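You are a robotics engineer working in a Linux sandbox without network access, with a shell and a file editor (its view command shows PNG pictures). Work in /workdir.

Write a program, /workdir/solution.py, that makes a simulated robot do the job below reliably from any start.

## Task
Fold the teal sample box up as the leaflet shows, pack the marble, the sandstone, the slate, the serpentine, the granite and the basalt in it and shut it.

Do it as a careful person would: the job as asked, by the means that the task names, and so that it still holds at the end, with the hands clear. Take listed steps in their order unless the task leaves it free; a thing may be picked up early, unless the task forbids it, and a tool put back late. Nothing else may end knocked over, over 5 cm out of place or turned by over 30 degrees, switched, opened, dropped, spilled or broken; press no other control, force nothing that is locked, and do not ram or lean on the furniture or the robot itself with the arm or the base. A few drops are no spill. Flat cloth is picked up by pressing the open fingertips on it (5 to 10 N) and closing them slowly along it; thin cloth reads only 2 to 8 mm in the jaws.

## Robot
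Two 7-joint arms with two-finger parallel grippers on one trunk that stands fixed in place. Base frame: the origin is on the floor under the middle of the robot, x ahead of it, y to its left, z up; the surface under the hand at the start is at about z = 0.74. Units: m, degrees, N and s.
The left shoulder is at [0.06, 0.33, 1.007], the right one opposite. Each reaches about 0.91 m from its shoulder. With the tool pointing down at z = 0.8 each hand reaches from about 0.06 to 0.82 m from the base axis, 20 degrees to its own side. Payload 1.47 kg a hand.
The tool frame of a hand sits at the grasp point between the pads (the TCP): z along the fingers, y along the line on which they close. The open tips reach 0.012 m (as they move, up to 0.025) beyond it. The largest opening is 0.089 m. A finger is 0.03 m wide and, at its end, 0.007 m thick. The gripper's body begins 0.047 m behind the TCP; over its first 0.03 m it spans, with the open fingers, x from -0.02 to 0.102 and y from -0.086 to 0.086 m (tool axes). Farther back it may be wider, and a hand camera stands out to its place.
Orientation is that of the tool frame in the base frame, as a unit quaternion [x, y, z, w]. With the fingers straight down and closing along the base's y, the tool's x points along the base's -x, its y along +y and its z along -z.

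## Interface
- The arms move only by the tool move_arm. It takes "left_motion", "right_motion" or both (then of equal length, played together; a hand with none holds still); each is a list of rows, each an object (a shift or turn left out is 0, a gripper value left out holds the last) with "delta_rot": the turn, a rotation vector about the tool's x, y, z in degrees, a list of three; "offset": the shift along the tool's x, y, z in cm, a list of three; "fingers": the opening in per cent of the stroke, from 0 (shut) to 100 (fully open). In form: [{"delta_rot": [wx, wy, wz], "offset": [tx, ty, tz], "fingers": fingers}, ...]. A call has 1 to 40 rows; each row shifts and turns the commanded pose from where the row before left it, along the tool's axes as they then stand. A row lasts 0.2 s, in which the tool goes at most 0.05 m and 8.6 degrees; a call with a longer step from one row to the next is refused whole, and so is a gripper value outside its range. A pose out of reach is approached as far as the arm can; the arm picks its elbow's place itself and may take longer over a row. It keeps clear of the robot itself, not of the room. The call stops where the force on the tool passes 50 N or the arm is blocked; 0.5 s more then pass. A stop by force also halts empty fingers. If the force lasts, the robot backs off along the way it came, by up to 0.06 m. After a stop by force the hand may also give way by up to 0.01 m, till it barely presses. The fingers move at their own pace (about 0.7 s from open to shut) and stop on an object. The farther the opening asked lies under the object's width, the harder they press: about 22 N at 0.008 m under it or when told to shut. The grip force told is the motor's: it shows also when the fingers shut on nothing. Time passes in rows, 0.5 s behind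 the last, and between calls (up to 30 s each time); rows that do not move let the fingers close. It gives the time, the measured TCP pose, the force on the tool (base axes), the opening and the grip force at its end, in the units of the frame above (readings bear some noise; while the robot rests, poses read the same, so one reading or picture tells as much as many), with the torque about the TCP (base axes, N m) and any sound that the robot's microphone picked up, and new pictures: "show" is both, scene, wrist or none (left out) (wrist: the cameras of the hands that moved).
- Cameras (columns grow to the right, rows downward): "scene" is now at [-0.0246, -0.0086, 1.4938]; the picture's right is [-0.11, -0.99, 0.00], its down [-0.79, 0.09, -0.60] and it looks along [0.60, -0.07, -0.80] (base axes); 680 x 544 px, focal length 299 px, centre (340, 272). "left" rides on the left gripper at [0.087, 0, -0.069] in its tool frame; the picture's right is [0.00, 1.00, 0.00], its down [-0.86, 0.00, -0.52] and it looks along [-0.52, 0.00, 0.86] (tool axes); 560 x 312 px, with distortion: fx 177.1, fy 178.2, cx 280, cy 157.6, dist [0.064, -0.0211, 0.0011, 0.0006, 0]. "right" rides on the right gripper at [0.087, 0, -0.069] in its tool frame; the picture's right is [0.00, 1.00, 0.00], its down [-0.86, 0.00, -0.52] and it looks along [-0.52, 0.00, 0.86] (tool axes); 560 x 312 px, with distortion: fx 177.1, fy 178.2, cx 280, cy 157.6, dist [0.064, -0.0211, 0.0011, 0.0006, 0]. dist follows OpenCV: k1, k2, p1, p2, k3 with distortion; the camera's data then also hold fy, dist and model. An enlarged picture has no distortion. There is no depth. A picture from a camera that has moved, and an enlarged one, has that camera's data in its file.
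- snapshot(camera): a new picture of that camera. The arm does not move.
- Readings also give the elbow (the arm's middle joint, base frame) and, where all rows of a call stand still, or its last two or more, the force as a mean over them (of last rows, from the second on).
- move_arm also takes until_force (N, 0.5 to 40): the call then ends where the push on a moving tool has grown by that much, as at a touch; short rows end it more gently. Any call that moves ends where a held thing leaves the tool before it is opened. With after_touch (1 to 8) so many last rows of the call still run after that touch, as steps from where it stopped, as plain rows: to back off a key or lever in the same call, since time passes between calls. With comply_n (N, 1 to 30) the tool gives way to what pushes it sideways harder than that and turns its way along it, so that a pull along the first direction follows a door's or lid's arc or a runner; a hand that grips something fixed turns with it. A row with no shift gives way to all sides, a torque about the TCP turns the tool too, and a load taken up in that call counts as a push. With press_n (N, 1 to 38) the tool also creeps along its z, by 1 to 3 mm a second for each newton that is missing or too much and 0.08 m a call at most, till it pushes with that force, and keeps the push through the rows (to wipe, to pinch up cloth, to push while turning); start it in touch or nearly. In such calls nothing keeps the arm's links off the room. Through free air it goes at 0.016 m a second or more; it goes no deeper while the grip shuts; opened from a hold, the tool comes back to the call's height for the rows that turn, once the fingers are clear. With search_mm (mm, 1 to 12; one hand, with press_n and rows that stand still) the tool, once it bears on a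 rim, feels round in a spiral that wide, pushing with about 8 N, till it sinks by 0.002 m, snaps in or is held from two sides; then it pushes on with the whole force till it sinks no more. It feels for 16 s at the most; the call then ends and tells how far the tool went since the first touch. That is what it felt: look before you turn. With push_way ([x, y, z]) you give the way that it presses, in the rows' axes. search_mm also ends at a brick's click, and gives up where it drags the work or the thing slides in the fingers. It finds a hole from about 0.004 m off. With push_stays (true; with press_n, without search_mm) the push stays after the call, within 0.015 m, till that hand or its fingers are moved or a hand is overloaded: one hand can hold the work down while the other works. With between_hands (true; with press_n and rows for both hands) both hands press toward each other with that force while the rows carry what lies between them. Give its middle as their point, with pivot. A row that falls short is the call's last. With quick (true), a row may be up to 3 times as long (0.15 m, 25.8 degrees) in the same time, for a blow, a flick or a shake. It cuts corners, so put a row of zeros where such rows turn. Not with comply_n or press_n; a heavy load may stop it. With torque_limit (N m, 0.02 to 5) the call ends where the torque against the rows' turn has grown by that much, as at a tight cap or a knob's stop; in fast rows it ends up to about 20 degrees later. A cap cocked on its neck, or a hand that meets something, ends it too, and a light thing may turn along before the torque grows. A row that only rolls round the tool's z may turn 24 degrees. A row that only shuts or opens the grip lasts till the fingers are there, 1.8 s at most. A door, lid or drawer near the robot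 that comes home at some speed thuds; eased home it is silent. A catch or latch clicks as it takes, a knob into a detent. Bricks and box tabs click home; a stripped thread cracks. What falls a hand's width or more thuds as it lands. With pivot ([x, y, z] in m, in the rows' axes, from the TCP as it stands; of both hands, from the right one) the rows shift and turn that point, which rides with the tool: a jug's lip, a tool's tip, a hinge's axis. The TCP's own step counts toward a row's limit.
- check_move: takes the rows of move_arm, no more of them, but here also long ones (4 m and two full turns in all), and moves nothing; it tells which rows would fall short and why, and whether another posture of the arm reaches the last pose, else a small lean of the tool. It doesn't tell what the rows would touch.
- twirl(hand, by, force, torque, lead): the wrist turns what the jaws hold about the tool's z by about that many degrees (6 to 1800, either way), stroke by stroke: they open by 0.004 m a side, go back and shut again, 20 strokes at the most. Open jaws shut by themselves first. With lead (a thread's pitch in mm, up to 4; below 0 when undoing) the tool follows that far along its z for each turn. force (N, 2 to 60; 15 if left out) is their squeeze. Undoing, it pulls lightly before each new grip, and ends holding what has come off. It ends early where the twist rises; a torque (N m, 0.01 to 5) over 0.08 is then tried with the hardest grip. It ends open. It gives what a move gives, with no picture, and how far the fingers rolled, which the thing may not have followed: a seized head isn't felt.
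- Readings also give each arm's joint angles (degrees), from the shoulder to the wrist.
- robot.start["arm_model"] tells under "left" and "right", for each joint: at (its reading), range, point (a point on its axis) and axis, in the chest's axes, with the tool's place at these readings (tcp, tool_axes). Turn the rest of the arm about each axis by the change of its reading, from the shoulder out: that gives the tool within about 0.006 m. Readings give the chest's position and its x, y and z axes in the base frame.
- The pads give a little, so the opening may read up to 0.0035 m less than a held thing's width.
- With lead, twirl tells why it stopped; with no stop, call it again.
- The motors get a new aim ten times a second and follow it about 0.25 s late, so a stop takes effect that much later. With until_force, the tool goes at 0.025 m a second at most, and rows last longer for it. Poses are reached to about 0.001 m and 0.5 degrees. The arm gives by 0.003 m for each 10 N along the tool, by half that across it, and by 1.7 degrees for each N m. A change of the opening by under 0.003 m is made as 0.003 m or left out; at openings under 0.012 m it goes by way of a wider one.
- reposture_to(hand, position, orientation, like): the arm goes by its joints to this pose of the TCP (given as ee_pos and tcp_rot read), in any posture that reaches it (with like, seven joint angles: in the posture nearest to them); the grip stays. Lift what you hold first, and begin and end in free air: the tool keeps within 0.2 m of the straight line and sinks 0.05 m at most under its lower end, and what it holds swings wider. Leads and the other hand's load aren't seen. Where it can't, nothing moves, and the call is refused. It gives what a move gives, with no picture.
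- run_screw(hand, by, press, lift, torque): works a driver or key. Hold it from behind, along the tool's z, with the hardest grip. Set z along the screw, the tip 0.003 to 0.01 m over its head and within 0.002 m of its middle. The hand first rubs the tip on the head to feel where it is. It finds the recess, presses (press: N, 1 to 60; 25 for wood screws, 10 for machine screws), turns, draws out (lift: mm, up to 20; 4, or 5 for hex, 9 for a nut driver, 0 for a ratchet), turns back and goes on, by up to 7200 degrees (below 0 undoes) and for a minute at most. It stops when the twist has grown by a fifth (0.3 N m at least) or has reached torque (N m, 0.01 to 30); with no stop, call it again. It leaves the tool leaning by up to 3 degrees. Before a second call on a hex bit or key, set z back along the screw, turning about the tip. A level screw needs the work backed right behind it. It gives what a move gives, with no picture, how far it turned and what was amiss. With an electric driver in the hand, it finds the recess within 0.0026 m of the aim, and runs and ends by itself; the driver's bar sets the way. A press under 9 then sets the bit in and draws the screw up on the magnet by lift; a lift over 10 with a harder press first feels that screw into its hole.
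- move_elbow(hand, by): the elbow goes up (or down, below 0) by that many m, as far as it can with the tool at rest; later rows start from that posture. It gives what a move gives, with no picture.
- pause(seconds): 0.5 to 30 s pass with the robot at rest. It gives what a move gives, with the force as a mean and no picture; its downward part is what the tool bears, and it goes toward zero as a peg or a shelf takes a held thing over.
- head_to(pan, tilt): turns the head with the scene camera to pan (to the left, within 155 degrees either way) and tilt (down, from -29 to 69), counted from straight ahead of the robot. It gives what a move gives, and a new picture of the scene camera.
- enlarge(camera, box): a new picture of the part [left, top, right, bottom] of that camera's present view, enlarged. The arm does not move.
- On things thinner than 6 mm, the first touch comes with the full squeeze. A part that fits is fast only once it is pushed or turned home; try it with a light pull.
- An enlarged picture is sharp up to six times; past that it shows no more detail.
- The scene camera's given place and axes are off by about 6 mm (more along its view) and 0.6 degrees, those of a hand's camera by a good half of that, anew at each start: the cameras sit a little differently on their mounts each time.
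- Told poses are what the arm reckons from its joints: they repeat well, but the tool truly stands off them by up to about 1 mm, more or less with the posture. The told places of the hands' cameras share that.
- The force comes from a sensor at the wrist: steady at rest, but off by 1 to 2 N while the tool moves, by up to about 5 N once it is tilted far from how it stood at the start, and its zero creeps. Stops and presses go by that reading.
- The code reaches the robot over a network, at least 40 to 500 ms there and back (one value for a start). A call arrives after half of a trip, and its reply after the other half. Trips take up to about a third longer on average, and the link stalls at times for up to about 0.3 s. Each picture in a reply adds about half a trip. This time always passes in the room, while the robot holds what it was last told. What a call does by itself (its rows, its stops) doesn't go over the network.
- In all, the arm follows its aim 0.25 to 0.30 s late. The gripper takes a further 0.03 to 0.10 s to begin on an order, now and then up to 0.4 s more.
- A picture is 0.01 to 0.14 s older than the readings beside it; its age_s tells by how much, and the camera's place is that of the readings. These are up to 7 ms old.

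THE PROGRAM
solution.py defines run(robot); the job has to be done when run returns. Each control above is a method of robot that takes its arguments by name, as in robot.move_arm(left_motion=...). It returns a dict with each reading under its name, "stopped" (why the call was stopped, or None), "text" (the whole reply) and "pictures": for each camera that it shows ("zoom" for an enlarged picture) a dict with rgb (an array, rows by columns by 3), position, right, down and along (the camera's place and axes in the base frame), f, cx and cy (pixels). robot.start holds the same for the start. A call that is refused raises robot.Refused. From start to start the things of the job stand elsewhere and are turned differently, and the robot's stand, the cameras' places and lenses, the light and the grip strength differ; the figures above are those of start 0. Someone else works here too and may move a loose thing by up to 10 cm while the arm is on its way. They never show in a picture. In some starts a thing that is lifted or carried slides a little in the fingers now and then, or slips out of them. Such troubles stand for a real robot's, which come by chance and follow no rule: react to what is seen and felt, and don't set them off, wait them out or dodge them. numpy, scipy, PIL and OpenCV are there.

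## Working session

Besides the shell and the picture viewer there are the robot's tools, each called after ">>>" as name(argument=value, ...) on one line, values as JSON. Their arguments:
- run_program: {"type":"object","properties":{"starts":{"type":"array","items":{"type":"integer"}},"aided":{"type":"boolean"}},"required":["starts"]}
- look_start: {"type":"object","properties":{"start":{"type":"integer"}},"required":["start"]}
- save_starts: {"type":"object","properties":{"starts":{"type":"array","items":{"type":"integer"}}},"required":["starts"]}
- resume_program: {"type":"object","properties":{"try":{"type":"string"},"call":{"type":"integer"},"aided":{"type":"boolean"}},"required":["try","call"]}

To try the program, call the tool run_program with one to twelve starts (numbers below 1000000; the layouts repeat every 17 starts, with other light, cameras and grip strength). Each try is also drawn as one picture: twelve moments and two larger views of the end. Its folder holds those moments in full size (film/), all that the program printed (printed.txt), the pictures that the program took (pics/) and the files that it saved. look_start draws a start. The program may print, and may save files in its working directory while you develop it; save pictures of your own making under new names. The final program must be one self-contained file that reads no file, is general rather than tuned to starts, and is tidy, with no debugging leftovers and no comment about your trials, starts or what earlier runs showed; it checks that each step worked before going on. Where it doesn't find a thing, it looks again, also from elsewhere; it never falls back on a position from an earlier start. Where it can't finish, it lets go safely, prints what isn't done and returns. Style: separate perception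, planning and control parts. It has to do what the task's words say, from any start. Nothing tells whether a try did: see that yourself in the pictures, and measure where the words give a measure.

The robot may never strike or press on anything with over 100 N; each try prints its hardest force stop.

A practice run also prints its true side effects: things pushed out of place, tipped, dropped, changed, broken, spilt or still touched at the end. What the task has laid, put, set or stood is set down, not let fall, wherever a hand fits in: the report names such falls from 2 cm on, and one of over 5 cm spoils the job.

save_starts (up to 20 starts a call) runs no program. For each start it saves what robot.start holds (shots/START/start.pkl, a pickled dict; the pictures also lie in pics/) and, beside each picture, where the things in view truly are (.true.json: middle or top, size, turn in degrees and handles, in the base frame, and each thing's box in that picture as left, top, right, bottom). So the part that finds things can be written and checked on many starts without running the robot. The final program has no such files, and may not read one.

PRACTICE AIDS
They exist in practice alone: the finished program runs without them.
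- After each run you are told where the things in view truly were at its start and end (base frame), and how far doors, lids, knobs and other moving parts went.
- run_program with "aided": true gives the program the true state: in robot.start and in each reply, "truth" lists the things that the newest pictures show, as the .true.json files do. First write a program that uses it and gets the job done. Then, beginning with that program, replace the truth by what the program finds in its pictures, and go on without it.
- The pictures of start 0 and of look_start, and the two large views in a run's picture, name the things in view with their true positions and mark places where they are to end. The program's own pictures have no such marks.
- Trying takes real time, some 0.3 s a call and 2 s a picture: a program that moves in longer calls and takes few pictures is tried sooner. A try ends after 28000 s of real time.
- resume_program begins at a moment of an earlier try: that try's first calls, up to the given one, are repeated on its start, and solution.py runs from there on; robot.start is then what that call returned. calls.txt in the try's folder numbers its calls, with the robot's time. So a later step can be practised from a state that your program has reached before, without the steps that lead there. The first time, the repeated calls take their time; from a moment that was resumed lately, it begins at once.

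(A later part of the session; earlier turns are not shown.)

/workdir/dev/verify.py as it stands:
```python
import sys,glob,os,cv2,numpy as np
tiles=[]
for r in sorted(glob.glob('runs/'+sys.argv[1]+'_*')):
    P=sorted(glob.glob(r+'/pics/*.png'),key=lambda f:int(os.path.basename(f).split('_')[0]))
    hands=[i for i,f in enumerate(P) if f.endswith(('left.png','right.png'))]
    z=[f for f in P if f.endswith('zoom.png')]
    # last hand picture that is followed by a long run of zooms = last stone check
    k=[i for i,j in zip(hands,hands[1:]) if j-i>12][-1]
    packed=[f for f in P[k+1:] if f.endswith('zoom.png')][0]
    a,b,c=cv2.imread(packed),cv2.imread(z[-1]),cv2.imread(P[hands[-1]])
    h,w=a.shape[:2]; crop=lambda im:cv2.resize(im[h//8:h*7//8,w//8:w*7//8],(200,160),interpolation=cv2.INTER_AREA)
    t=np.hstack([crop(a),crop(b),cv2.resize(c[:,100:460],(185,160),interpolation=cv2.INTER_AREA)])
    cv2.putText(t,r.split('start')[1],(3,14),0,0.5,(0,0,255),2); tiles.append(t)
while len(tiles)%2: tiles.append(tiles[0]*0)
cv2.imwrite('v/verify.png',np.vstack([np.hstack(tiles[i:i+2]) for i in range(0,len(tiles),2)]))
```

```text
truly, at the end (base frame, m): teal sample box middle [0.454, -0.061, 0.741], turned -90.0 degrees; marble middle [0.48, 0.001, 0.753], turned 90.0 degrees; teal sample box inside top [0.455, -0.061, 0.743], turned -90.0 degrees; sandstone middle [0.482, -0.121, 0.753], turned 90.0 degrees; slate middle [0.434, -0.122, 0.753], turned -90.0 degrees; serpentine middle [0.432, 0.002, 0.753], turned -90.0 degrees; granite middle [0.429, -0.061, 0.753], turned 90.0 degrees; teal sample box right lid wing middle [0.457, -0.168, 0.774], turned to 87.9 degrees (shut 90.0, open 0.0); teal sample box right side middle [0.454, -0.172, 0.767], turned to 89.6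 degrees (shut 90.0, open 0.0); teal sample box right back ear middle [0.517, -0.144, 0.767], turned to 89.5 degrees (shut 90.0, open 0.0)
truly, parts that move: teal sample box left front ear turns from 90 (shut) to 0 (open) degrees: -0 at the start, -27.9 to 161.4 on the way, 89.6 at the end; teal sample box inner wall turns from 90 (shut) to 0 (open) degrees: -0 at the start, -0 to 108.8 on the way, 91.5 at the end; teal sample box wall top turns from 90 (shut) to 0 (open) degrees: -0 at the start, -0 to 98.2 on the way, 87.7 at the end; teal sample box right side turns from 90 (shut) to 0 (open) degrees: 0 at the start, 0 to 150.2 on the way, 89.6 at the end; teal sample box front wall turns from 90 (shut) to 0 (open) degrees: -0 at the start, -0 to 90.9 on the way, 89.4 at the end; teal sample box right back ear turns from 90 (shut) to 0 (open) degrees: 0 at the start, -42.3 to 161.9 on the way, 89.5 at the end; teal sample box right front ear turns from 90 (shut) to 0 (open) degrees: -0 at the start, -42.4 to 161.2 on the way, 89.6 at the end; teal sample box left side turns from 90 (shut) to 0 (open) degrees: 0 at the start, 0 to 146.7 on the way, 89.6 at the end

start 982527: the program ran to its end; ended at 967 s after 472 calls; force stops 0; side effects: none; picture: runs/093_start982527/film.png
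truly, at the start (base frame, m): teal sample box middle [0.587, 0.066, 0.741], turned -115.0 degrees; marble middle [0.441, 0.395, 0.75], turned -144.0 degrees; teal sample box inside top [0.589, 0.066, 0.743], turned -115.0 degrees; sandstone middle [0.627, -0.171, 0.75], turned 90.0 degrees; slate middle [0.746, -0.181, 0.75], turned 57.0 degrees; serpentine middle [0.668, 0.344, 0.75], turned 31.0 degrees; granite middle [0.557, 0.351, 0.75], turned 158.0 degrees; basalt middle [0.516, -0.247, 0.75], turned 128.0 degrees; teal sample box inner wall middle [0.452, 0.13, 0.741], turned to -0.0 degrees (shut 90.0, open 0.0); teal sample box wall top middle [0.478, 0.118, 0.741], turned to -0.0 degrees (shut 90.0, open 0.0); teal sample box left front ear middle [0.562, 0.23, 0.741], turned to -0.0 degrees (shut 90.0, open 0.0); teal sample box front wall middle [0.504, 0.106, 0.741], turned to -0.0 degrees (shut 90.0, open 0.0); teal sample box left side middle [0.646, 0.19, 0.741], turned to 0.0 degrees (shut 90.0, open 0.0); teal sample box right front ear middle [0.445, -0.018, 0.741], turned to -0.0 degrees (shut 90.0, open 0.0)
truly, at the end (base frame, m): teal sample box middle [0.468, -0.03, 0.741], turned -90.0 degrees; marble middle [0.496, 0.032, 0.753], turned -90.0 degrees; teal sample box inside top [0.47, -0.03, 0.743], turned -90.0 degrees; sandstone middle [0.494, -0.09, 0.753], turned -90.0 degrees; slate middle [0.449, -0.09, 0.753], turned 90.0 degrees; serpentine middle [0.447, 0.032, 0.753], turned 90.0 degrees; granite middle [0.444, -0.031, 0.753], turned -90.0 degrees; teal sample box right side middle [0.469, -0.141, 0.767], turned to 89.6 degrees (shut 90.0, open 0.0); teal sample box right lid wing middle [0.471, -0.137, 0.773], turned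 to 87.9 degrees (shut 90.0, open 0.0)
truly, parts that move: teal sample box inner wall turns from 90 (shut) to 0 (open) degrees: -0 at the start, -0 to 108 on the way, 92.8 at the end; teal sample box wall top turns from 90 (shut) to 0 (open) degrees: -0 at the start, -0 to 96.4 on the way, 86.4 at the end; teal sample box left front ear turns from 90 (shut) to 0 (open) degrees: -0 at the start, -20.1 to 159.4 on the way, 89.6 at the end; teal sample box front wall turns from 90 (shut) to 0 (open) degrees: -0 at the start, -0 to 91.1 on the way, 89.4 at the end; teal sample box left side turns from 90 (shut) to 0 (open) degrees: 0 at the start, 0 to 143.5 on the way, 89.9 at the end; teal sample box right front ear turns from 90 (shut) to 0 (open) degrees: -0 at the start, -37.3 to 162.4 on the way, 89.6 at the end; teal sample box back wall turns from 90 (shut) to 0 (open) degrees: -0 at the start, -1.1 to 89.5 on the way, 89.2 at the end; teal sample box left back ear turns from 90 (shut) to 0 (open) degrees: 0 at the start, -20.1 to 159.6 on the way, 89.8 at the end

start 36886: the program ran to its end; ended at 1041 s after 488 calls; force stops 0; side effects: none; picture: runs/093_start36886/film.png
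truly, at the start (base frame, m): teal sample box middle [0.515, 0.058, 0.741], turned -84.0 degrees; marble middle [0.424, 0.327, 0.75], turned -15.0 degrees; teal sample box inside top [0.517, 0.058, 0.743], turned -84.0 degrees; sandstone middle [0.824, -0.178, 0.75], turned 90.0 degrees; slate middle [0.532, -0.205, 0.75], turned 9.0 degrees; serpentine middle [0.628, 0.412, 0.75], turned 5.0 degrees; granite middle [0.547, 0.36, 0.75], turned 32.0 degrees; basalt middle [0.638, -0.15, 0.75], turned -177.0 degrees; teal sample box left front ear middle [0.41, 0.185, 0.741], turned to -0.0 degrees (shut 90.0, open 0.0); teal sample box left side middle [0.502, 0.194, 0.741], turned to 0.0 degrees (shut 90.0, open 0.0); teal sample box left back ear middle [0.593, 0.203, 0.741], turned to 0.0 degrees (shut 90.0, open 0.0); teal sample box right front ear middle [0.436, -0.088, 0.741], turned to -0.0 degrees (shut 90.0, open 0.0); teal sample box right side middle [0.528, -0.079, 0.741], turned to 0.0 degrees (shut 90.0, open 0.0); teal sample box front wall middle [0.423, 0.049, 0.741], turned to -0.0 degrees (shut 90.0, open 0.0); teal sample box wall top middle [0.394, 0.046, 0.741], turned to -0.0 degrees (shut 90.0, open 0.0); teal sample box left lid wing middle [0.684, 0.201, 0.741], turned to 0.0 degrees (shut 90.0, open 0.0)
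truly, at the end (base frame, m): teal sample box middle [0.465, -0.031, 0.741], turned -89.0 degrees; marble middle [0.493, 0.031, 0.753], turned -90.0 degrees; teal sample box inside top [0.467, -0.031, 0.743], turned -89.0 degrees; sandstone middle [0.494, -0.091, 0.753], turned 90.0 degrees; slate middle [0.444, -0.092, 0.753], turned -89.0 degrees; serpentine middle [0.444, 0.03, 0.753], turned -89.0 degrees; granite middle [0.438, -0.031, 0.753], turned -90.0 degrees; teal sample box right side middle [0.466, -0.142, 0.767], turned to 89.3 degrees (shut 90.0, open 0.0); teal sample box right lid wing middle [0.469, -0.138, 0.774], turned to 87.8 degrees (shut 90.0, open 0.0); teal sample box right front ear middle [0.402, -0.114, 0.767], turned to 89.6 degrees (shut 90.0, open 0.0)
truly, parts that move: teal sample box left front ear turns from 90 (shut) to 0 (open) degrees: -0 at the start, -30.6 to 158.4 on the way, 89.6 at the end; teal sample box left side turns from 90 (shut) to 0 (open) degrees: 0 at the start, 0 to 147.5 on the way, 90 at the end; teal sample box left back ear turns from 90 (shut) to 0 (open) degrees: 0 at the start, -30.6 to 162.5 on the way, 89.5 at the end; teal sample box right front ear turns from 90 (shut) to 0 (open) degrees: -0 at the start, -29.7 to 159.9 on the way, 89.6 at the end; teal sample box right side turns from 90 (shut) to 0 (open) degrees: 0 at the start, 0 to 147.3 on the way, 89.3 at the end; teal sample box front wall turns from 90 (shut) to 0 (open) degrees: -0 at the start, -0 to 90.8 on the way, 89.4 at the end; teal sample box wall top turns from 90 (shut) to 0 (open) degrees: -0 at the start, -0 to 98.9 on the way, 88.8 at the end; teal sample box left lid wing turns from 90 (shut) to 0 (open) degrees: 0 at the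 start, 0 to 99.1 on the way, 88 at the end

start 879186: the program ran to its end; ended at 980 s after 449 calls; force stops 0; side effects: none; picture: runs/093_start879186/film.png
truly, at the start (base frame, m): teal sample box middle [0.48, -0.045, 0.741], turned -81.0 degrees; marble middle [0.491, 0.333, 0.75], turned 82.0 degrees; teal sample box inside top [0.482, -0.045, 0.743], turned -81.0 degrees; sandstone middle [0.416, -0.307, 0.75], turned 111.0 degrees; slate middle [0.633, -0.259, 0.75], turned -29.0 degrees; serpentine middle [0.558, 0.216, 0.75], turned -15.0 degrees; granite middle [0.412, 0.203, 0.75], turned -13.0 degrees; basalt middle [0.333, -0.255, 0.75], turned 124.0 degrees; teal sample box right front ear middle [0.41, -0.195, 0.741], turned to -0.0 degrees (shut 90.0, open 0.0); teal sample box left side middle [0.459, 0.091, 0.741], turned to 0.0 degrees (shut 90.0, open 0.0); teal sample box left front ear middle [0.367, 0.076, 0.741], turned to -0.0 degrees (shut 90.0, open 0.0); teal sample box right side middle [0.502, -0.18, 0.741], turned to 0.0 degrees (shut 90.0, open 0.0); teal sample box left back ear middle [0.549, 0.105, 0.741], turned to 0.0 degrees (shut 90.0, open 0.0); teal sample box front wall middle [0.389, -0.059, 0.741], turned to -0.0 degrees (shut 90.0, open 0.0); teal sample box wall top middle [0.361, -0.064, 0.741], turned to -0.0 degrees (shut 90.0, open 0.0); teal sample box inner wall middle [0.333, -0.068, 0.741], turned to -0.0 degrees (shut 90.0, open 0.0)
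truly, at the end (base frame, m): teal sample box middle [0.472, -0.029, 0.741], turned -91.0 degrees; marble middle [0.499, 0.03, 0.753], turned 90.0 degrees; teal sample box inside top [0.474, -0.029, 0.743], turned -91.0 degrees; sandstone middle [0.498, -0.09, 0.753], turned 89.0 degrees; slate middle [0.449, -0.089, 0.753], turned -90.0 degrees; serpentine middle [0.451, 0.031, 0.753], turned -90.0 degrees; granite middle [0.444, -0.03, 0.753], turned -91.0 degrees; basalt middle [0.501, -0.03, 0.753], turned 90.0 degrees; teal sample box right side middle [0.471, -0.141, 0.767], turned to 90.0 degrees (shut 90.0, open 0.0); teal sample box right lid wing middle [0.474, -0.137, 0.774], turned to 88.0 degrees (shut 90.0, open 0.0); teal sample box right front ear middle [0.408, -0.111, 0.767], turned to 89.6 degrees (shut 90.0, open 0.0)
truly, parts that move: teal sample box right front ear turns from 90 (shut) to 0 (open) degrees: -0 at the start, -36.6 to 160.8 on the way, 89.6 at the end; teal sample box left side turns from 90 (shut) to 0 (open) degrees: 0 at the start, 0 to 147.9 on the way, 89.7 at the end; teal sample box left front ear turns from 90 (shut) to 0 (open) degrees: -0 at the start, -32.5 to 160.7 on the way, 89.6 at the end; teal sample box right side turns from 90 (shut) to 0 (open) degrees: 0 at the start, 0 to 148.9 on the way, 90 at the end; teal sample box left back ear turns from 90 (shut) to 0 (open) degrees: 0 at the start, -32.5 to 159.8 on the way, 89.5 at the end; teal sample box front wall turns from 90 (shut) to 0 (open) degrees: -0 at the start, -0 to 91.1 on the way, 89.4 at the end; teal sample box wall top turns from 90 (shut) to 0 (open) degrees: -0 at the start, -0 to 97.1 on the way, 88.5 at the end; teal sample box inner wall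 turns from 90 (shut) to 0 (open) degrees: -0 at the start, -0 to 108.6 on the way, 90.7 at the end

start 681817: the program ran to its end; ended at 983 s after 449 calls; force stops 0; side effects: none; picture: runs/093_start681817/film.png
truly, at the start (base frame, m): teal sample box middle [0.576, -0.007, 0.741], turned -116.0 degrees; marble middle [0.542, 0.341, 0.75], turned 28.0 degrees; teal sample box inside top [0.578, -0.008, 0.743], turned -116.0 degrees; sandstone middle [0.652, -0.303, 0.75], turned -174.0 degrees; slate middle [0.427, -0.223, 0.75], turned 45.0 degrees; serpentine middle [0.543, 0.263, 0.75], turned 18.0 degrees; granite middle [0.422, 0.408, 0.75], turned 118.0 degrees; basalt middle [0.542, -0.236, 0.75], turned 44.0 degrees; teal sample box left front ear middle [0.553, 0.157, 0.741], turned to -0.0 degrees (shut 90.0, open 0.0); teal sample box right front ear middle [0.433, -0.09, 0.741], turned to -0.0 degrees (shut 90.0, open 0.0); teal sample box right side middle [0.516, -0.13, 0.741], turned to 0.0 degrees (shut 90.0, open 0.0); teal sample box inner wall middle [0.442, 0.059, 0.741], turned to -0.0 degrees (shut 90.0, open 0.0); teal sample box wall top middle [0.468, 0.046, 0.741], turned to -0.0 degrees (shut 90.0, open 0.0); teal sample box right back ear middle [0.599, -0.17, 0.741], turned to 0.0 degrees (shut 90.0, open 0.0); teal sample box front wall middle [0.494, 0.034, 0.741], turned to -0.0 degrees (shut 90.0, open 0.0); teal sample box left side middle [0.637, 0.116, 0.741], turned to 0.0 degrees (shut 90.0, open 0.0)
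truly, at the end (base frame, m): teal sample box middle [0.473, -0.029, 0.741], turned -91.0 degrees; marble middle [0.503, 0.032, 0.753], turned 89.0 degrees; teal sample box inside top [0.475, -0.029, 0.743], turned -91.0 degrees; sandstone middle [0.5, -0.089, 0.753], turned -91.0 degrees; slate middle [0.452, -0.089, 0.753], turned 89.0 degrees; serpentine middle [0.454, 0.034, 0.753], turned 89.0 degrees; granite middle [0.445, -0.028, 0.753], turned -91.0 degrees; teal sample box right lid wing middle [0.473, -0.137, 0.774], turned to 87.8 degrees (shut 90.0, open 0.0); teal sample box right side middle [0.472, -0.141, 0.767], turned to 89.2 degrees (shut 90.0, open 0.0)
truly, parts that move: teal sample box left front ear turns from 90 (shut) to 0 (open) degrees: -0 at the start, -27.1 to 161.6 on the way, 89.6 at the end; teal sample box right front ear turns from 90 (shut) to 0 (open) degrees: -0 at the start, -42.8 to 161.3 on the way, 89.6 at the end; teal sample box right side turns from 90 (shut) to 0 (open) degrees: 0 at the start, 0 to 150.4 on the way, 89.2 at the end; teal sample box inner wall turns from 90 (shut) to 0 (open) degrees: -0 at the start, -0 to 108.8 on the way, 90.7 at the end; teal sample box wall top turns from 90 (shut) to 0 (open) degrees: -0 at the start, -0 to 97.2 on the way, 88.5 at the end; teal sample box right back ear turns from 90 (shut) to 0 (open) degrees: 0 at the start, -42.7 to 161.2 on the way, 90.4 at the end; teal sample box front wall turns from 90 (shut) to 0 (open) degrees: -0 at the start, -0 to 91 on the way, 89.4 at the end; teal sample box left side turns from 90 (shut) to 0 (open) degrees: 0 at the start, 0 to 146 on the way, 89.7 at the end

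start 855847: the program ran to its end; ended at 1069 s after 448 calls; force stops 0; side effects: none; picture: runs/093_start855847/film.png
truly, at the start (base frame, m): teal sample box middle [0.442, -0.01, 0.741], turned -90.0 degrees; marble middle [0.394, 0.269, 0.75], turned 0.0 degrees; teal sample box inside top [0.444, -0.01, 0.743], turned -90.0 degrees; sandstone middle [0.713, -0.221, 0.75], turned -168.0 degrees; slate middle [0.626, -0.343, 0.75], turned -116.0 degrees; serpentine middle [0.66, 0.198, 0.75], turned -76.0 degrees; granite middle [0.51, 0.231, 0.75], turned -142.0 degrees; basalt middle [0.519, -0.364, 0.75], turned -151.0 degrees; teal sample box left side middle [0.441, 0.127, 0.741], turned to 0.0 degrees (shut 90.0, open 0.0); teal sample box left front ear middle [0.349, 0.126, 0.741], turned to -0.0 degrees (shut 90.0, open 0.0); teal sample box left back ear middle [0.533, 0.127, 0.741], turned to 0.0 degrees (shut 90.0, open 0.0); teal sample box right side middle [0.443, -0.147, 0.741], turned to 0.0 degrees (shut 90.0, open 0.0); teal sample box right front ear middle [0.35, -0.148, 0.741], turned to -0.0 degrees (shut 90.0, open 0.0); teal sample box right back ear middle [0.534, -0.147, 0.741], turned to 0.0 degrees (shut 90.0, open 0.0); teal sample box front wall middle [0.35, -0.011, 0.741], turned to -0.0 degrees (shut 90.0, open 0.0); teal sample box left lid wing middle [0.624, 0.117, 0.741], turned to 0.0 degrees (shut 90.0, open 0.0)
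truly, at the end (base frame, m): teal sample box middle [0.461, -0.029, 0.741], turned -91.0 degrees; marble middle [0.489, 0.031, 0.753], turned -91.0 degrees; teal sample box inside top [0.463, -0.029, 0.743], turned -91.0 degrees; sandstone middle [0.486, -0.091, 0.753], turned -91.0 degrees; slate middle [0.438, -0.09, 0.753], turned -91.0 degrees; serpentine middle [0.441, 0.032, 0.753], turned -90.0 degrees; granite middle [0.436, -0.027, 0.753], turned 89.0 degrees; teal sample box right lid wing middle [0.462, -0.137, 0.774], turned to 88.0 degrees (shut 90.0, open 0.0); teal sample box right side middle [0.46, -0.141, 0.767], turned to 90.0 degrees (shut 90.0, open 0.0); teal sample box right front ear middle [0.397, -0.111, 0.767], turned to 89.6 degrees (shut 90.0, open 0.0)
truly, parts that move: teal sample box left side turns from 90 (shut) to 0 (open) degrees: 0 at the start, 0 to 149.6 on the way, 89.9 at the end; teal sample box left front ear turns from 90 (shut) to 0 (open) degrees: -0 at the start, -39.7 to 162.5 on the way, 89.6 at the end; teal sample box left back ear turns from 90 (shut) to 0 (open) degrees: 0 at the start, -39.7 to 159.6 on the way, 90.4 at the end; teal sample box right side turns from 90 (shut) to 0 (open) degrees: 0 at the start, 0 to 149.6 on the way, 90 at the end; teal sample box right front ear turns from 90 (shut) to 0 (open) degrees: -0 at the start, -39.7 to 160.1 on the way, 89.6 at the end; teal sample box right back ear turns from 90 (shut) to 0 (open) degrees: 0 at the start, -39.7 to 159.4 on the way, 90.2 at the end; teal sample box front wall turns from 90 (shut) to 0 (open) degrees: -0 at the start, -0 to 90.8 on the way, 89.4 at the end; teal sample box left lid wing turns from 90 (shut) to 0 (open) degrees: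 0 at the start, 0 to 99.7 on the way, 88 at the end

start 460917: the program ran to its end; ended at 997 s after 467 calls; force stops 0; side effects: none; picture: runs/093_start460917/film.png
truly, at the start (base frame, m): teal sample box middle [0.515, 0.058, 0.741], turned -84.0 degrees; marble middle [0.424, 0.327, 0.75], turned -15.0 degrees; teal sample box inside top [0.517, 0.058, 0.743], turned -84.0 degrees; sandstone middle [0.824, -0.178, 0.75], turned 90.0 degrees; slate middle [0.532, -0.205, 0.75], turned 9.0 degrees; serpentine middle [0.628, 0.412, 0.75], turned 5.0 degrees; granite middle [0.547, 0.36, 0.75], turned 32.0 degrees; basalt middle [0.638, -0.15, 0.75], turned -177.0 degrees; teal sample box right front ear middle [0.436, -0.088, 0.741], turned to -0.0 degrees (shut 90.0, open 0.0); teal sample box right side middle [0.528, -0.079, 0.741], turned to 0.0 degrees (shut 90.0, open 0.0); teal sample box left side middle [0.502, 0.194, 0.741], turned to 0.0 degrees (shut 90.0, open 0.0); teal sample box left front ear middle [0.41, 0.185, 0.741], turned to -0.0 degrees (shut 90.0, open 0.0); teal sample box front wall middle [0.423, 0.049, 0.741], turned to -0.0 degrees (shut 90.0, open 0.0); teal sample box wall top middle [0.394, 0.046, 0.741], turned to -0.0 degrees (shut 90.0, open 0.0); teal sample box right back ear middle [0.62, -0.07, 0.741], turned to 0.0 degrees (shut 90.0, open 0.0); teal sample box inner wall middle [0.366, 0.043, 0.741], turned to -0.0 degrees (shut 90.0, open 0.0)
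truly, at the end (base frame, m): teal sample box middle [0.473, -0.028, 0.741], turned -90.0 degrees; marble middle [0.5, 0.033, 0.753], turned -90.0 degrees; teal sample box inside top [0.474, -0.028, 0.743], turned -90.0 degrees; sandstone middle [0.498, -0.086, 0.753], turned 91.0 degrees; slate middle [0.451, -0.088, 0.753], turned -90.0 degrees; serpentine middle [0.45, 0.033, 0.753], turned -90.0 degrees; granite middle [0.446, -0.03, 0.753], turned -90.0 degrees; teal sample box right side middle [0.473, -0.14, 0.767], turned to 89.3 degrees (shut 90.0, open 0.0); teal sample box right lid wing middle [0.476, -0.136, 0.774], turned to 87.8 degrees (shut 90.0, open 0.0); teal sample box right front ear middle [0.41, -0.111, 0.767], turned to 89.6 degrees (shut 90.0, open 0.0)
truly, parts that move: teal sample box right front ear turns from 90 (shut) to 0 (open) degrees: -0 at the start, -32.1 to 160 on the way, 89.6 at the end; teal sample box right side turns from 90 (shut) to 0 (open) degrees: 0 at the start, 0 to 147.8 on the way, 89.3 at the end; teal sample box left side turns from 90 (shut) to 0 (open) degrees: 0 at the start, 0 to 148.4 on the way, 89.9 at the end; teal sample box left front ear turns from 90 (shut) to 0 (open) degrees: -0 at the start, -34.7 to 159.7 on the way, 89.6 at the end; teal sample box front wall turns from 90 (shut) to 0 (open) degrees: -0 at the start, -0 to 90.8 on the way, 89.4 at the end; teal sample box wall top turns from 90 (shut) to 0 (open) degrees: -0 at the start, -0 to 98.8 on the way, 87.4 at the end; teal sample box right back ear turns from 90 (shut) to 0 (open) degrees: 0 at the start, -32 to 162 on the way, 89.6 at the end; teal sample box inner wall turns from 90 (shut) to 0 (open) degrees: -0 at the start, -0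 to 108.7 on the way, 91.7 at the end

start 725306: the program ran to its end; ended at 956 s after 448 calls; force stops 0; side effects: none; picture: runs/093_start725306/film.png
truly, at the start (base frame, m): teal sample box middle [0.528, 0.156, 0.741], turned -108.0 degrees; marble middle [0.73, 0.339, 0.75], turned 42.0 degrees; teal sample box inside top [0.529, 0.155, 0.743], turned -108.0 degrees; sandstone middle [0.412, -0.112, 0.75], turned -125.0 degrees; slate middle [0.501, -0.122, 0.75], turned 127.0 degrees; serpentine middle [0.467, 0.378, 0.75], turned -156.0 degrees; granite middle [0.627, 0.449, 0.75], turned -120.0 degrees; basalt middle [0.624, -0.232, 0.75], turned 41.0 degrees; teal sample box left front ear middle [0.481, 0.314, 0.741], turned to -0.0 degrees (shut 90.0, open 0.0); teal sample box left side middle [0.569, 0.286, 0.741], turned to 0.0 degrees (shut 90.0, open 0.0); teal sample box left back ear middle [0.657, 0.258, 0.741], turned to 0.0 degrees (shut 90.0, open 0.0); teal sample box right front ear middle [0.398, 0.053, 0.741], turned to -0.0 degrees (shut 90.0, open 0.0); teal sample box front wall middle [0.44, 0.184, 0.741], turned to -0.0 degrees (shut 90.0, open 0.0); teal sample box wall top middle [0.412, 0.193, 0.741], turned to -0.0 degrees (shut 90.0, open 0.0); teal sample box right side middle [0.486, 0.025, 0.741], turned to 0.0 degrees (shut 90.0, open 0.0); teal sample box inner wall middle [0.385, 0.201, 0.741], turned to -0.0 degrees (shut 90.0, open 0.0)
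truly, at the end (base frame, m): teal sample box middle [0.468, -0.029, 0.741], turned -89.0 degrees; marble middle [0.491, 0.032, 0.753], turned -89.0 degrees; teal sample box inside top [0.469, -0.029, 0.743], turned -89.0 degrees; sandstone middle [0.497, -0.088, 0.753], turned -89.0 degrees; slate middle [0.449, -0.089, 0.753], turned 91.0 degrees; serpentine middle [0.447, 0.032, 0.753], turned -89.0 degrees; granite middle [0.44, -0.031, 0.753], turned -89.0 degrees; teal sample box right side middle [0.47, -0.141, 0.767], turned to 89.2 degrees (shut 90.0, open 0.0); teal sample box right lid wing middle [0.473, -0.137, 0.774], turned to 87.8 degrees (shut 90.0, open 0.0)
truly, parts that move: teal sample box left front ear turns from 90 (shut) to 0 (open) degrees: -0 at the start, -28.4 to 159 on the way, 89.6 at the end; teal sample box left side turns from 90 (shut) to 0 (open) degrees: 0 at the start, 0 to 147 on the way, 90 at the end; teal sample box left back ear turns from 90 (shut) to 0 (open) degrees: 0 at the start, -28.4 to 160.8 on the way, 90.3 at the end; teal sample box right front ear turns from 90 (shut) to 0 (open) degrees: -0 at the start, -38.3 to 159.5 on the way, 89.6 at the end; teal sample box front wall turns from 90 (shut) to 0 (open) degrees: -0 at the start, -0 to 90.8 on the way, 89.4 at the end; teal sample box wall top turns from 90 (shut) to 0 (open) degrees: -0 at the start, -0 to 98.3 on the way, 88.1 at the end; teal sample box right side turns from 90 (shut) to 0 (open) degrees: 0 at the start, 0 to 149.3 on the way, 89.2 at the end; teal sample box inner wall turns from 90 (shut) to 0 (open) degrees: -0 at the start, -0 to 108.6 on the way, 91.1 at the end

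start 598114: the program ran to its end; ended at 917 s after 449 calls; force stops 0; side effects: none; picture: runs/093_start598114/film.png
truly, at the start (base frame, m): teal sample box middle [0.55, -0.016, 0.741], turned -80.0 degrees; marble middle [0.542, 0.211, 0.75], turned 50.0 degrees; teal sample box inside top [0.551, -0.016, 0.743], turned -80.0 degrees; sandstone middle [0.568, -0.279, 0.75], turned 89.0 degrees; slate middle [0.466, -0.367, 0.75], turned 45.0 degrees; serpentine middle [0.596, 0.357, 0.75], turned -20.0 degrees; granite middle [0.694, 0.213, 0.75], turned 170.0 degrees; basalt middle [0.576, -0.384, 0.75], turned -92.0 degrees; teal sample box right front ear middle [0.483, -0.167, 0.741], turned to -0.0 degrees (shut 90.0, open 0.0); teal sample box inner wall middle [0.402, -0.043, 0.741], turned to -0.0 degrees (shut 90.0, open 0.0); teal sample box wall top middle [0.43, -0.038, 0.741], turned to -0.0 degrees (shut 90.0, open 0.0); teal sample box right side middle [0.574, -0.151, 0.741], turned to 0.0 degrees (shut 90.0, open 0.0); teal sample box front wall middle [0.459, -0.032, 0.741], turned to -0.0 degrees (shut 90.0, open 0.0); teal sample box left front ear middle [0.434, 0.102, 0.741], turned to -0.0 degrees (shut 90.0, open 0.0); teal sample box left side middle [0.525, 0.119, 0.741], turned to 0.0 degrees (shut 90.0, open 0.0); teal sample box right back ear middle [0.664, -0.135, 0.741], turned to 0.0 degrees (shut 90.0, open 0.0)
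truly, at the end (base frame, m): teal sample box middle [0.473, -0.027, 0.741], turned -91.0 degrees; marble middle [0.5, 0.033, 0.753], turned 89.0 degrees; teal sample box inside top [0.475, -0.027, 0.743], turned -91.0 degrees; sandstone middle [0.498, -0.086, 0.753], turned 89.0 degrees; slate middle [0.451, -0.087, 0.753], turned 89.0 degrees; serpentine middle [0.455, 0.033, 0.753], turned -90.0 degrees; granite middle [0.445, -0.027, 0.753], turned 89.0 degrees; teal sample box right lid wing middle [0.474, -0.135, 0.774], turned to 88.0 degrees (shut 90.0, open 0.0); teal sample box right side middle [0.471, -0.139, 0.767], turned to 90.0 degrees (shut 90.0, open 0.0)
truly, parts that move: teal sample box right front ear turns from 90 (shut) to 0 (open) degrees: -0 at the start, -28.4 to 158.9 on the way, 89.6 at the end; teal sample box inner wall turns from 90 (shut) to 0 (open) degrees: -0 at the start, -0 to 109.1 on the way, 92.1 at the end; teal sample box wall top turns from 90 (shut) to 0 (open) degrees: -0 at the start, -0 to 96.7 on the way, 87 at the end; teal sample box right side turns from 90 (shut) to 0 (open) degrees: 0 at the start, 0 to 147 on the way, 90 at the end; teal sample box front wall turns from 90 (shut) to 0 (open) degrees: -0 at the start, -0 to 91 on the way, 89.4 at the end; teal sample box left front ear turns from 90 (shut) to 0 (open) degrees: -0 at the start, -38.8 to 160 on the way, 89.6 at the end; teal sample box left side turns from 90 (shut) to 0 (open) degrees: 0 at the start, 0 to 149.4 on the way, 90 at the end; teal sample box right back ear turns from 90 (shut) to 0 (open) degrees: 0 at the start, -28.4 to 158.2 on the way, 89.6 at the end
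```

```bash
cd /workdir; for r in runs/093_*; do echo "$r: $(cat $r/printed.txt | tr '\n' '|')"; done; python3 dev/verify.py 093; cmp solution.py /tmp/final_093.py && echo same
```

```text
runs/093_start234814: 
runs/093_start284436: 
runs/093_start313442: 
runs/093_start36886: 
runs/093_start460917: 
runs/093_start598114: 
runs/093_start681817: 
runs/093_start725306: 
runs/093_start855847: 
runs/093_start879186: 
runs/093_start982527: 
runs/093_start998761: 
same
```

View /workdir/v/verify.png

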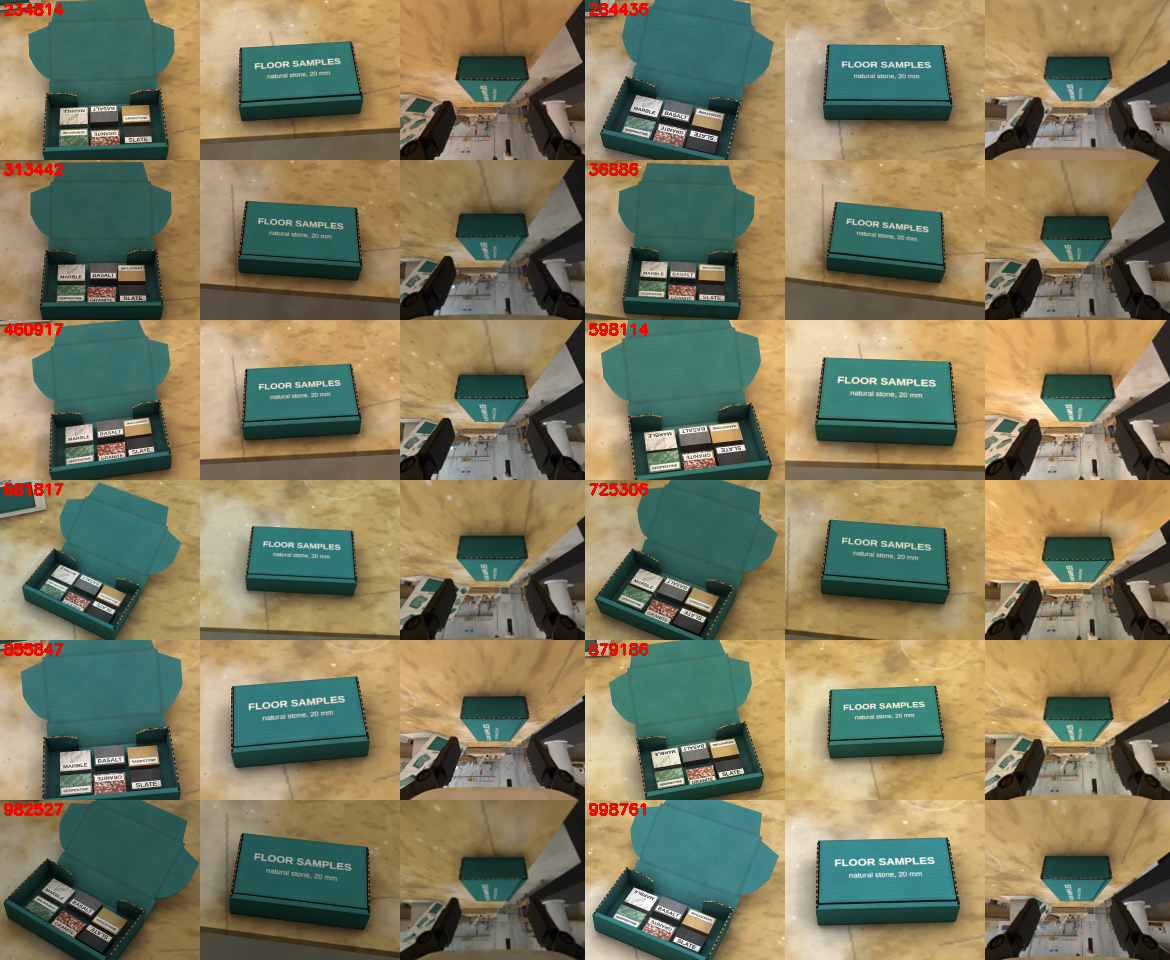

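```bash
cd /workdir && python3 dev/lint.py; python3 -m py_compile solution.py && echo compiles; grep -nE "^(import|from) " solution.py; echo ---; grep -nEi "truth|pickle|imwrite|imread|[^.a-z_]open\(|aided|debug|todo|earlier run|start [0-9]" solution.py; echo ---; grep -n "print(" solution.py; sed -n 1,20p solution.py
```

```text
1967 lines
compiles
6:import itertools
7:import re
8:from collections import namedtuple
9:from contextlib import suppress
11:import cv2
12:import numpy as np
13:from scipy.optimize import linear_sum_assignment
14:from scipy.spatial import KDTree
15:from scipy.spatial.transform import Rotation
---
1422:    def open(self, s, gap):
---
1529:        print(f"Not done: {self.goal} ({trouble}). Not packed: {', '.join(missing) or 'none'}. The box is not shut.")
1545:                print(f"While {goal}: {trouble}")
"""Fold the teal sample box as the leaflet shows, pack the six stones in it and shut it.

Parts: geometry, perception, planning, control and the job itself. Lengths are in mm and angles in degrees.
The box frame has u toward the lid, v to the left and w up from the table.
"""
import itertools
import re
from collections import namedtuple
from contextlib import suppress

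import cv2
import numpy as np
from scipy.optimize import linear_sum_assignment
from scipy.spatial import KDTree
from scipy.spatial.transform import Rotation

# ======================================================================================================================
# Geometry
# ======================================================================================================================
```

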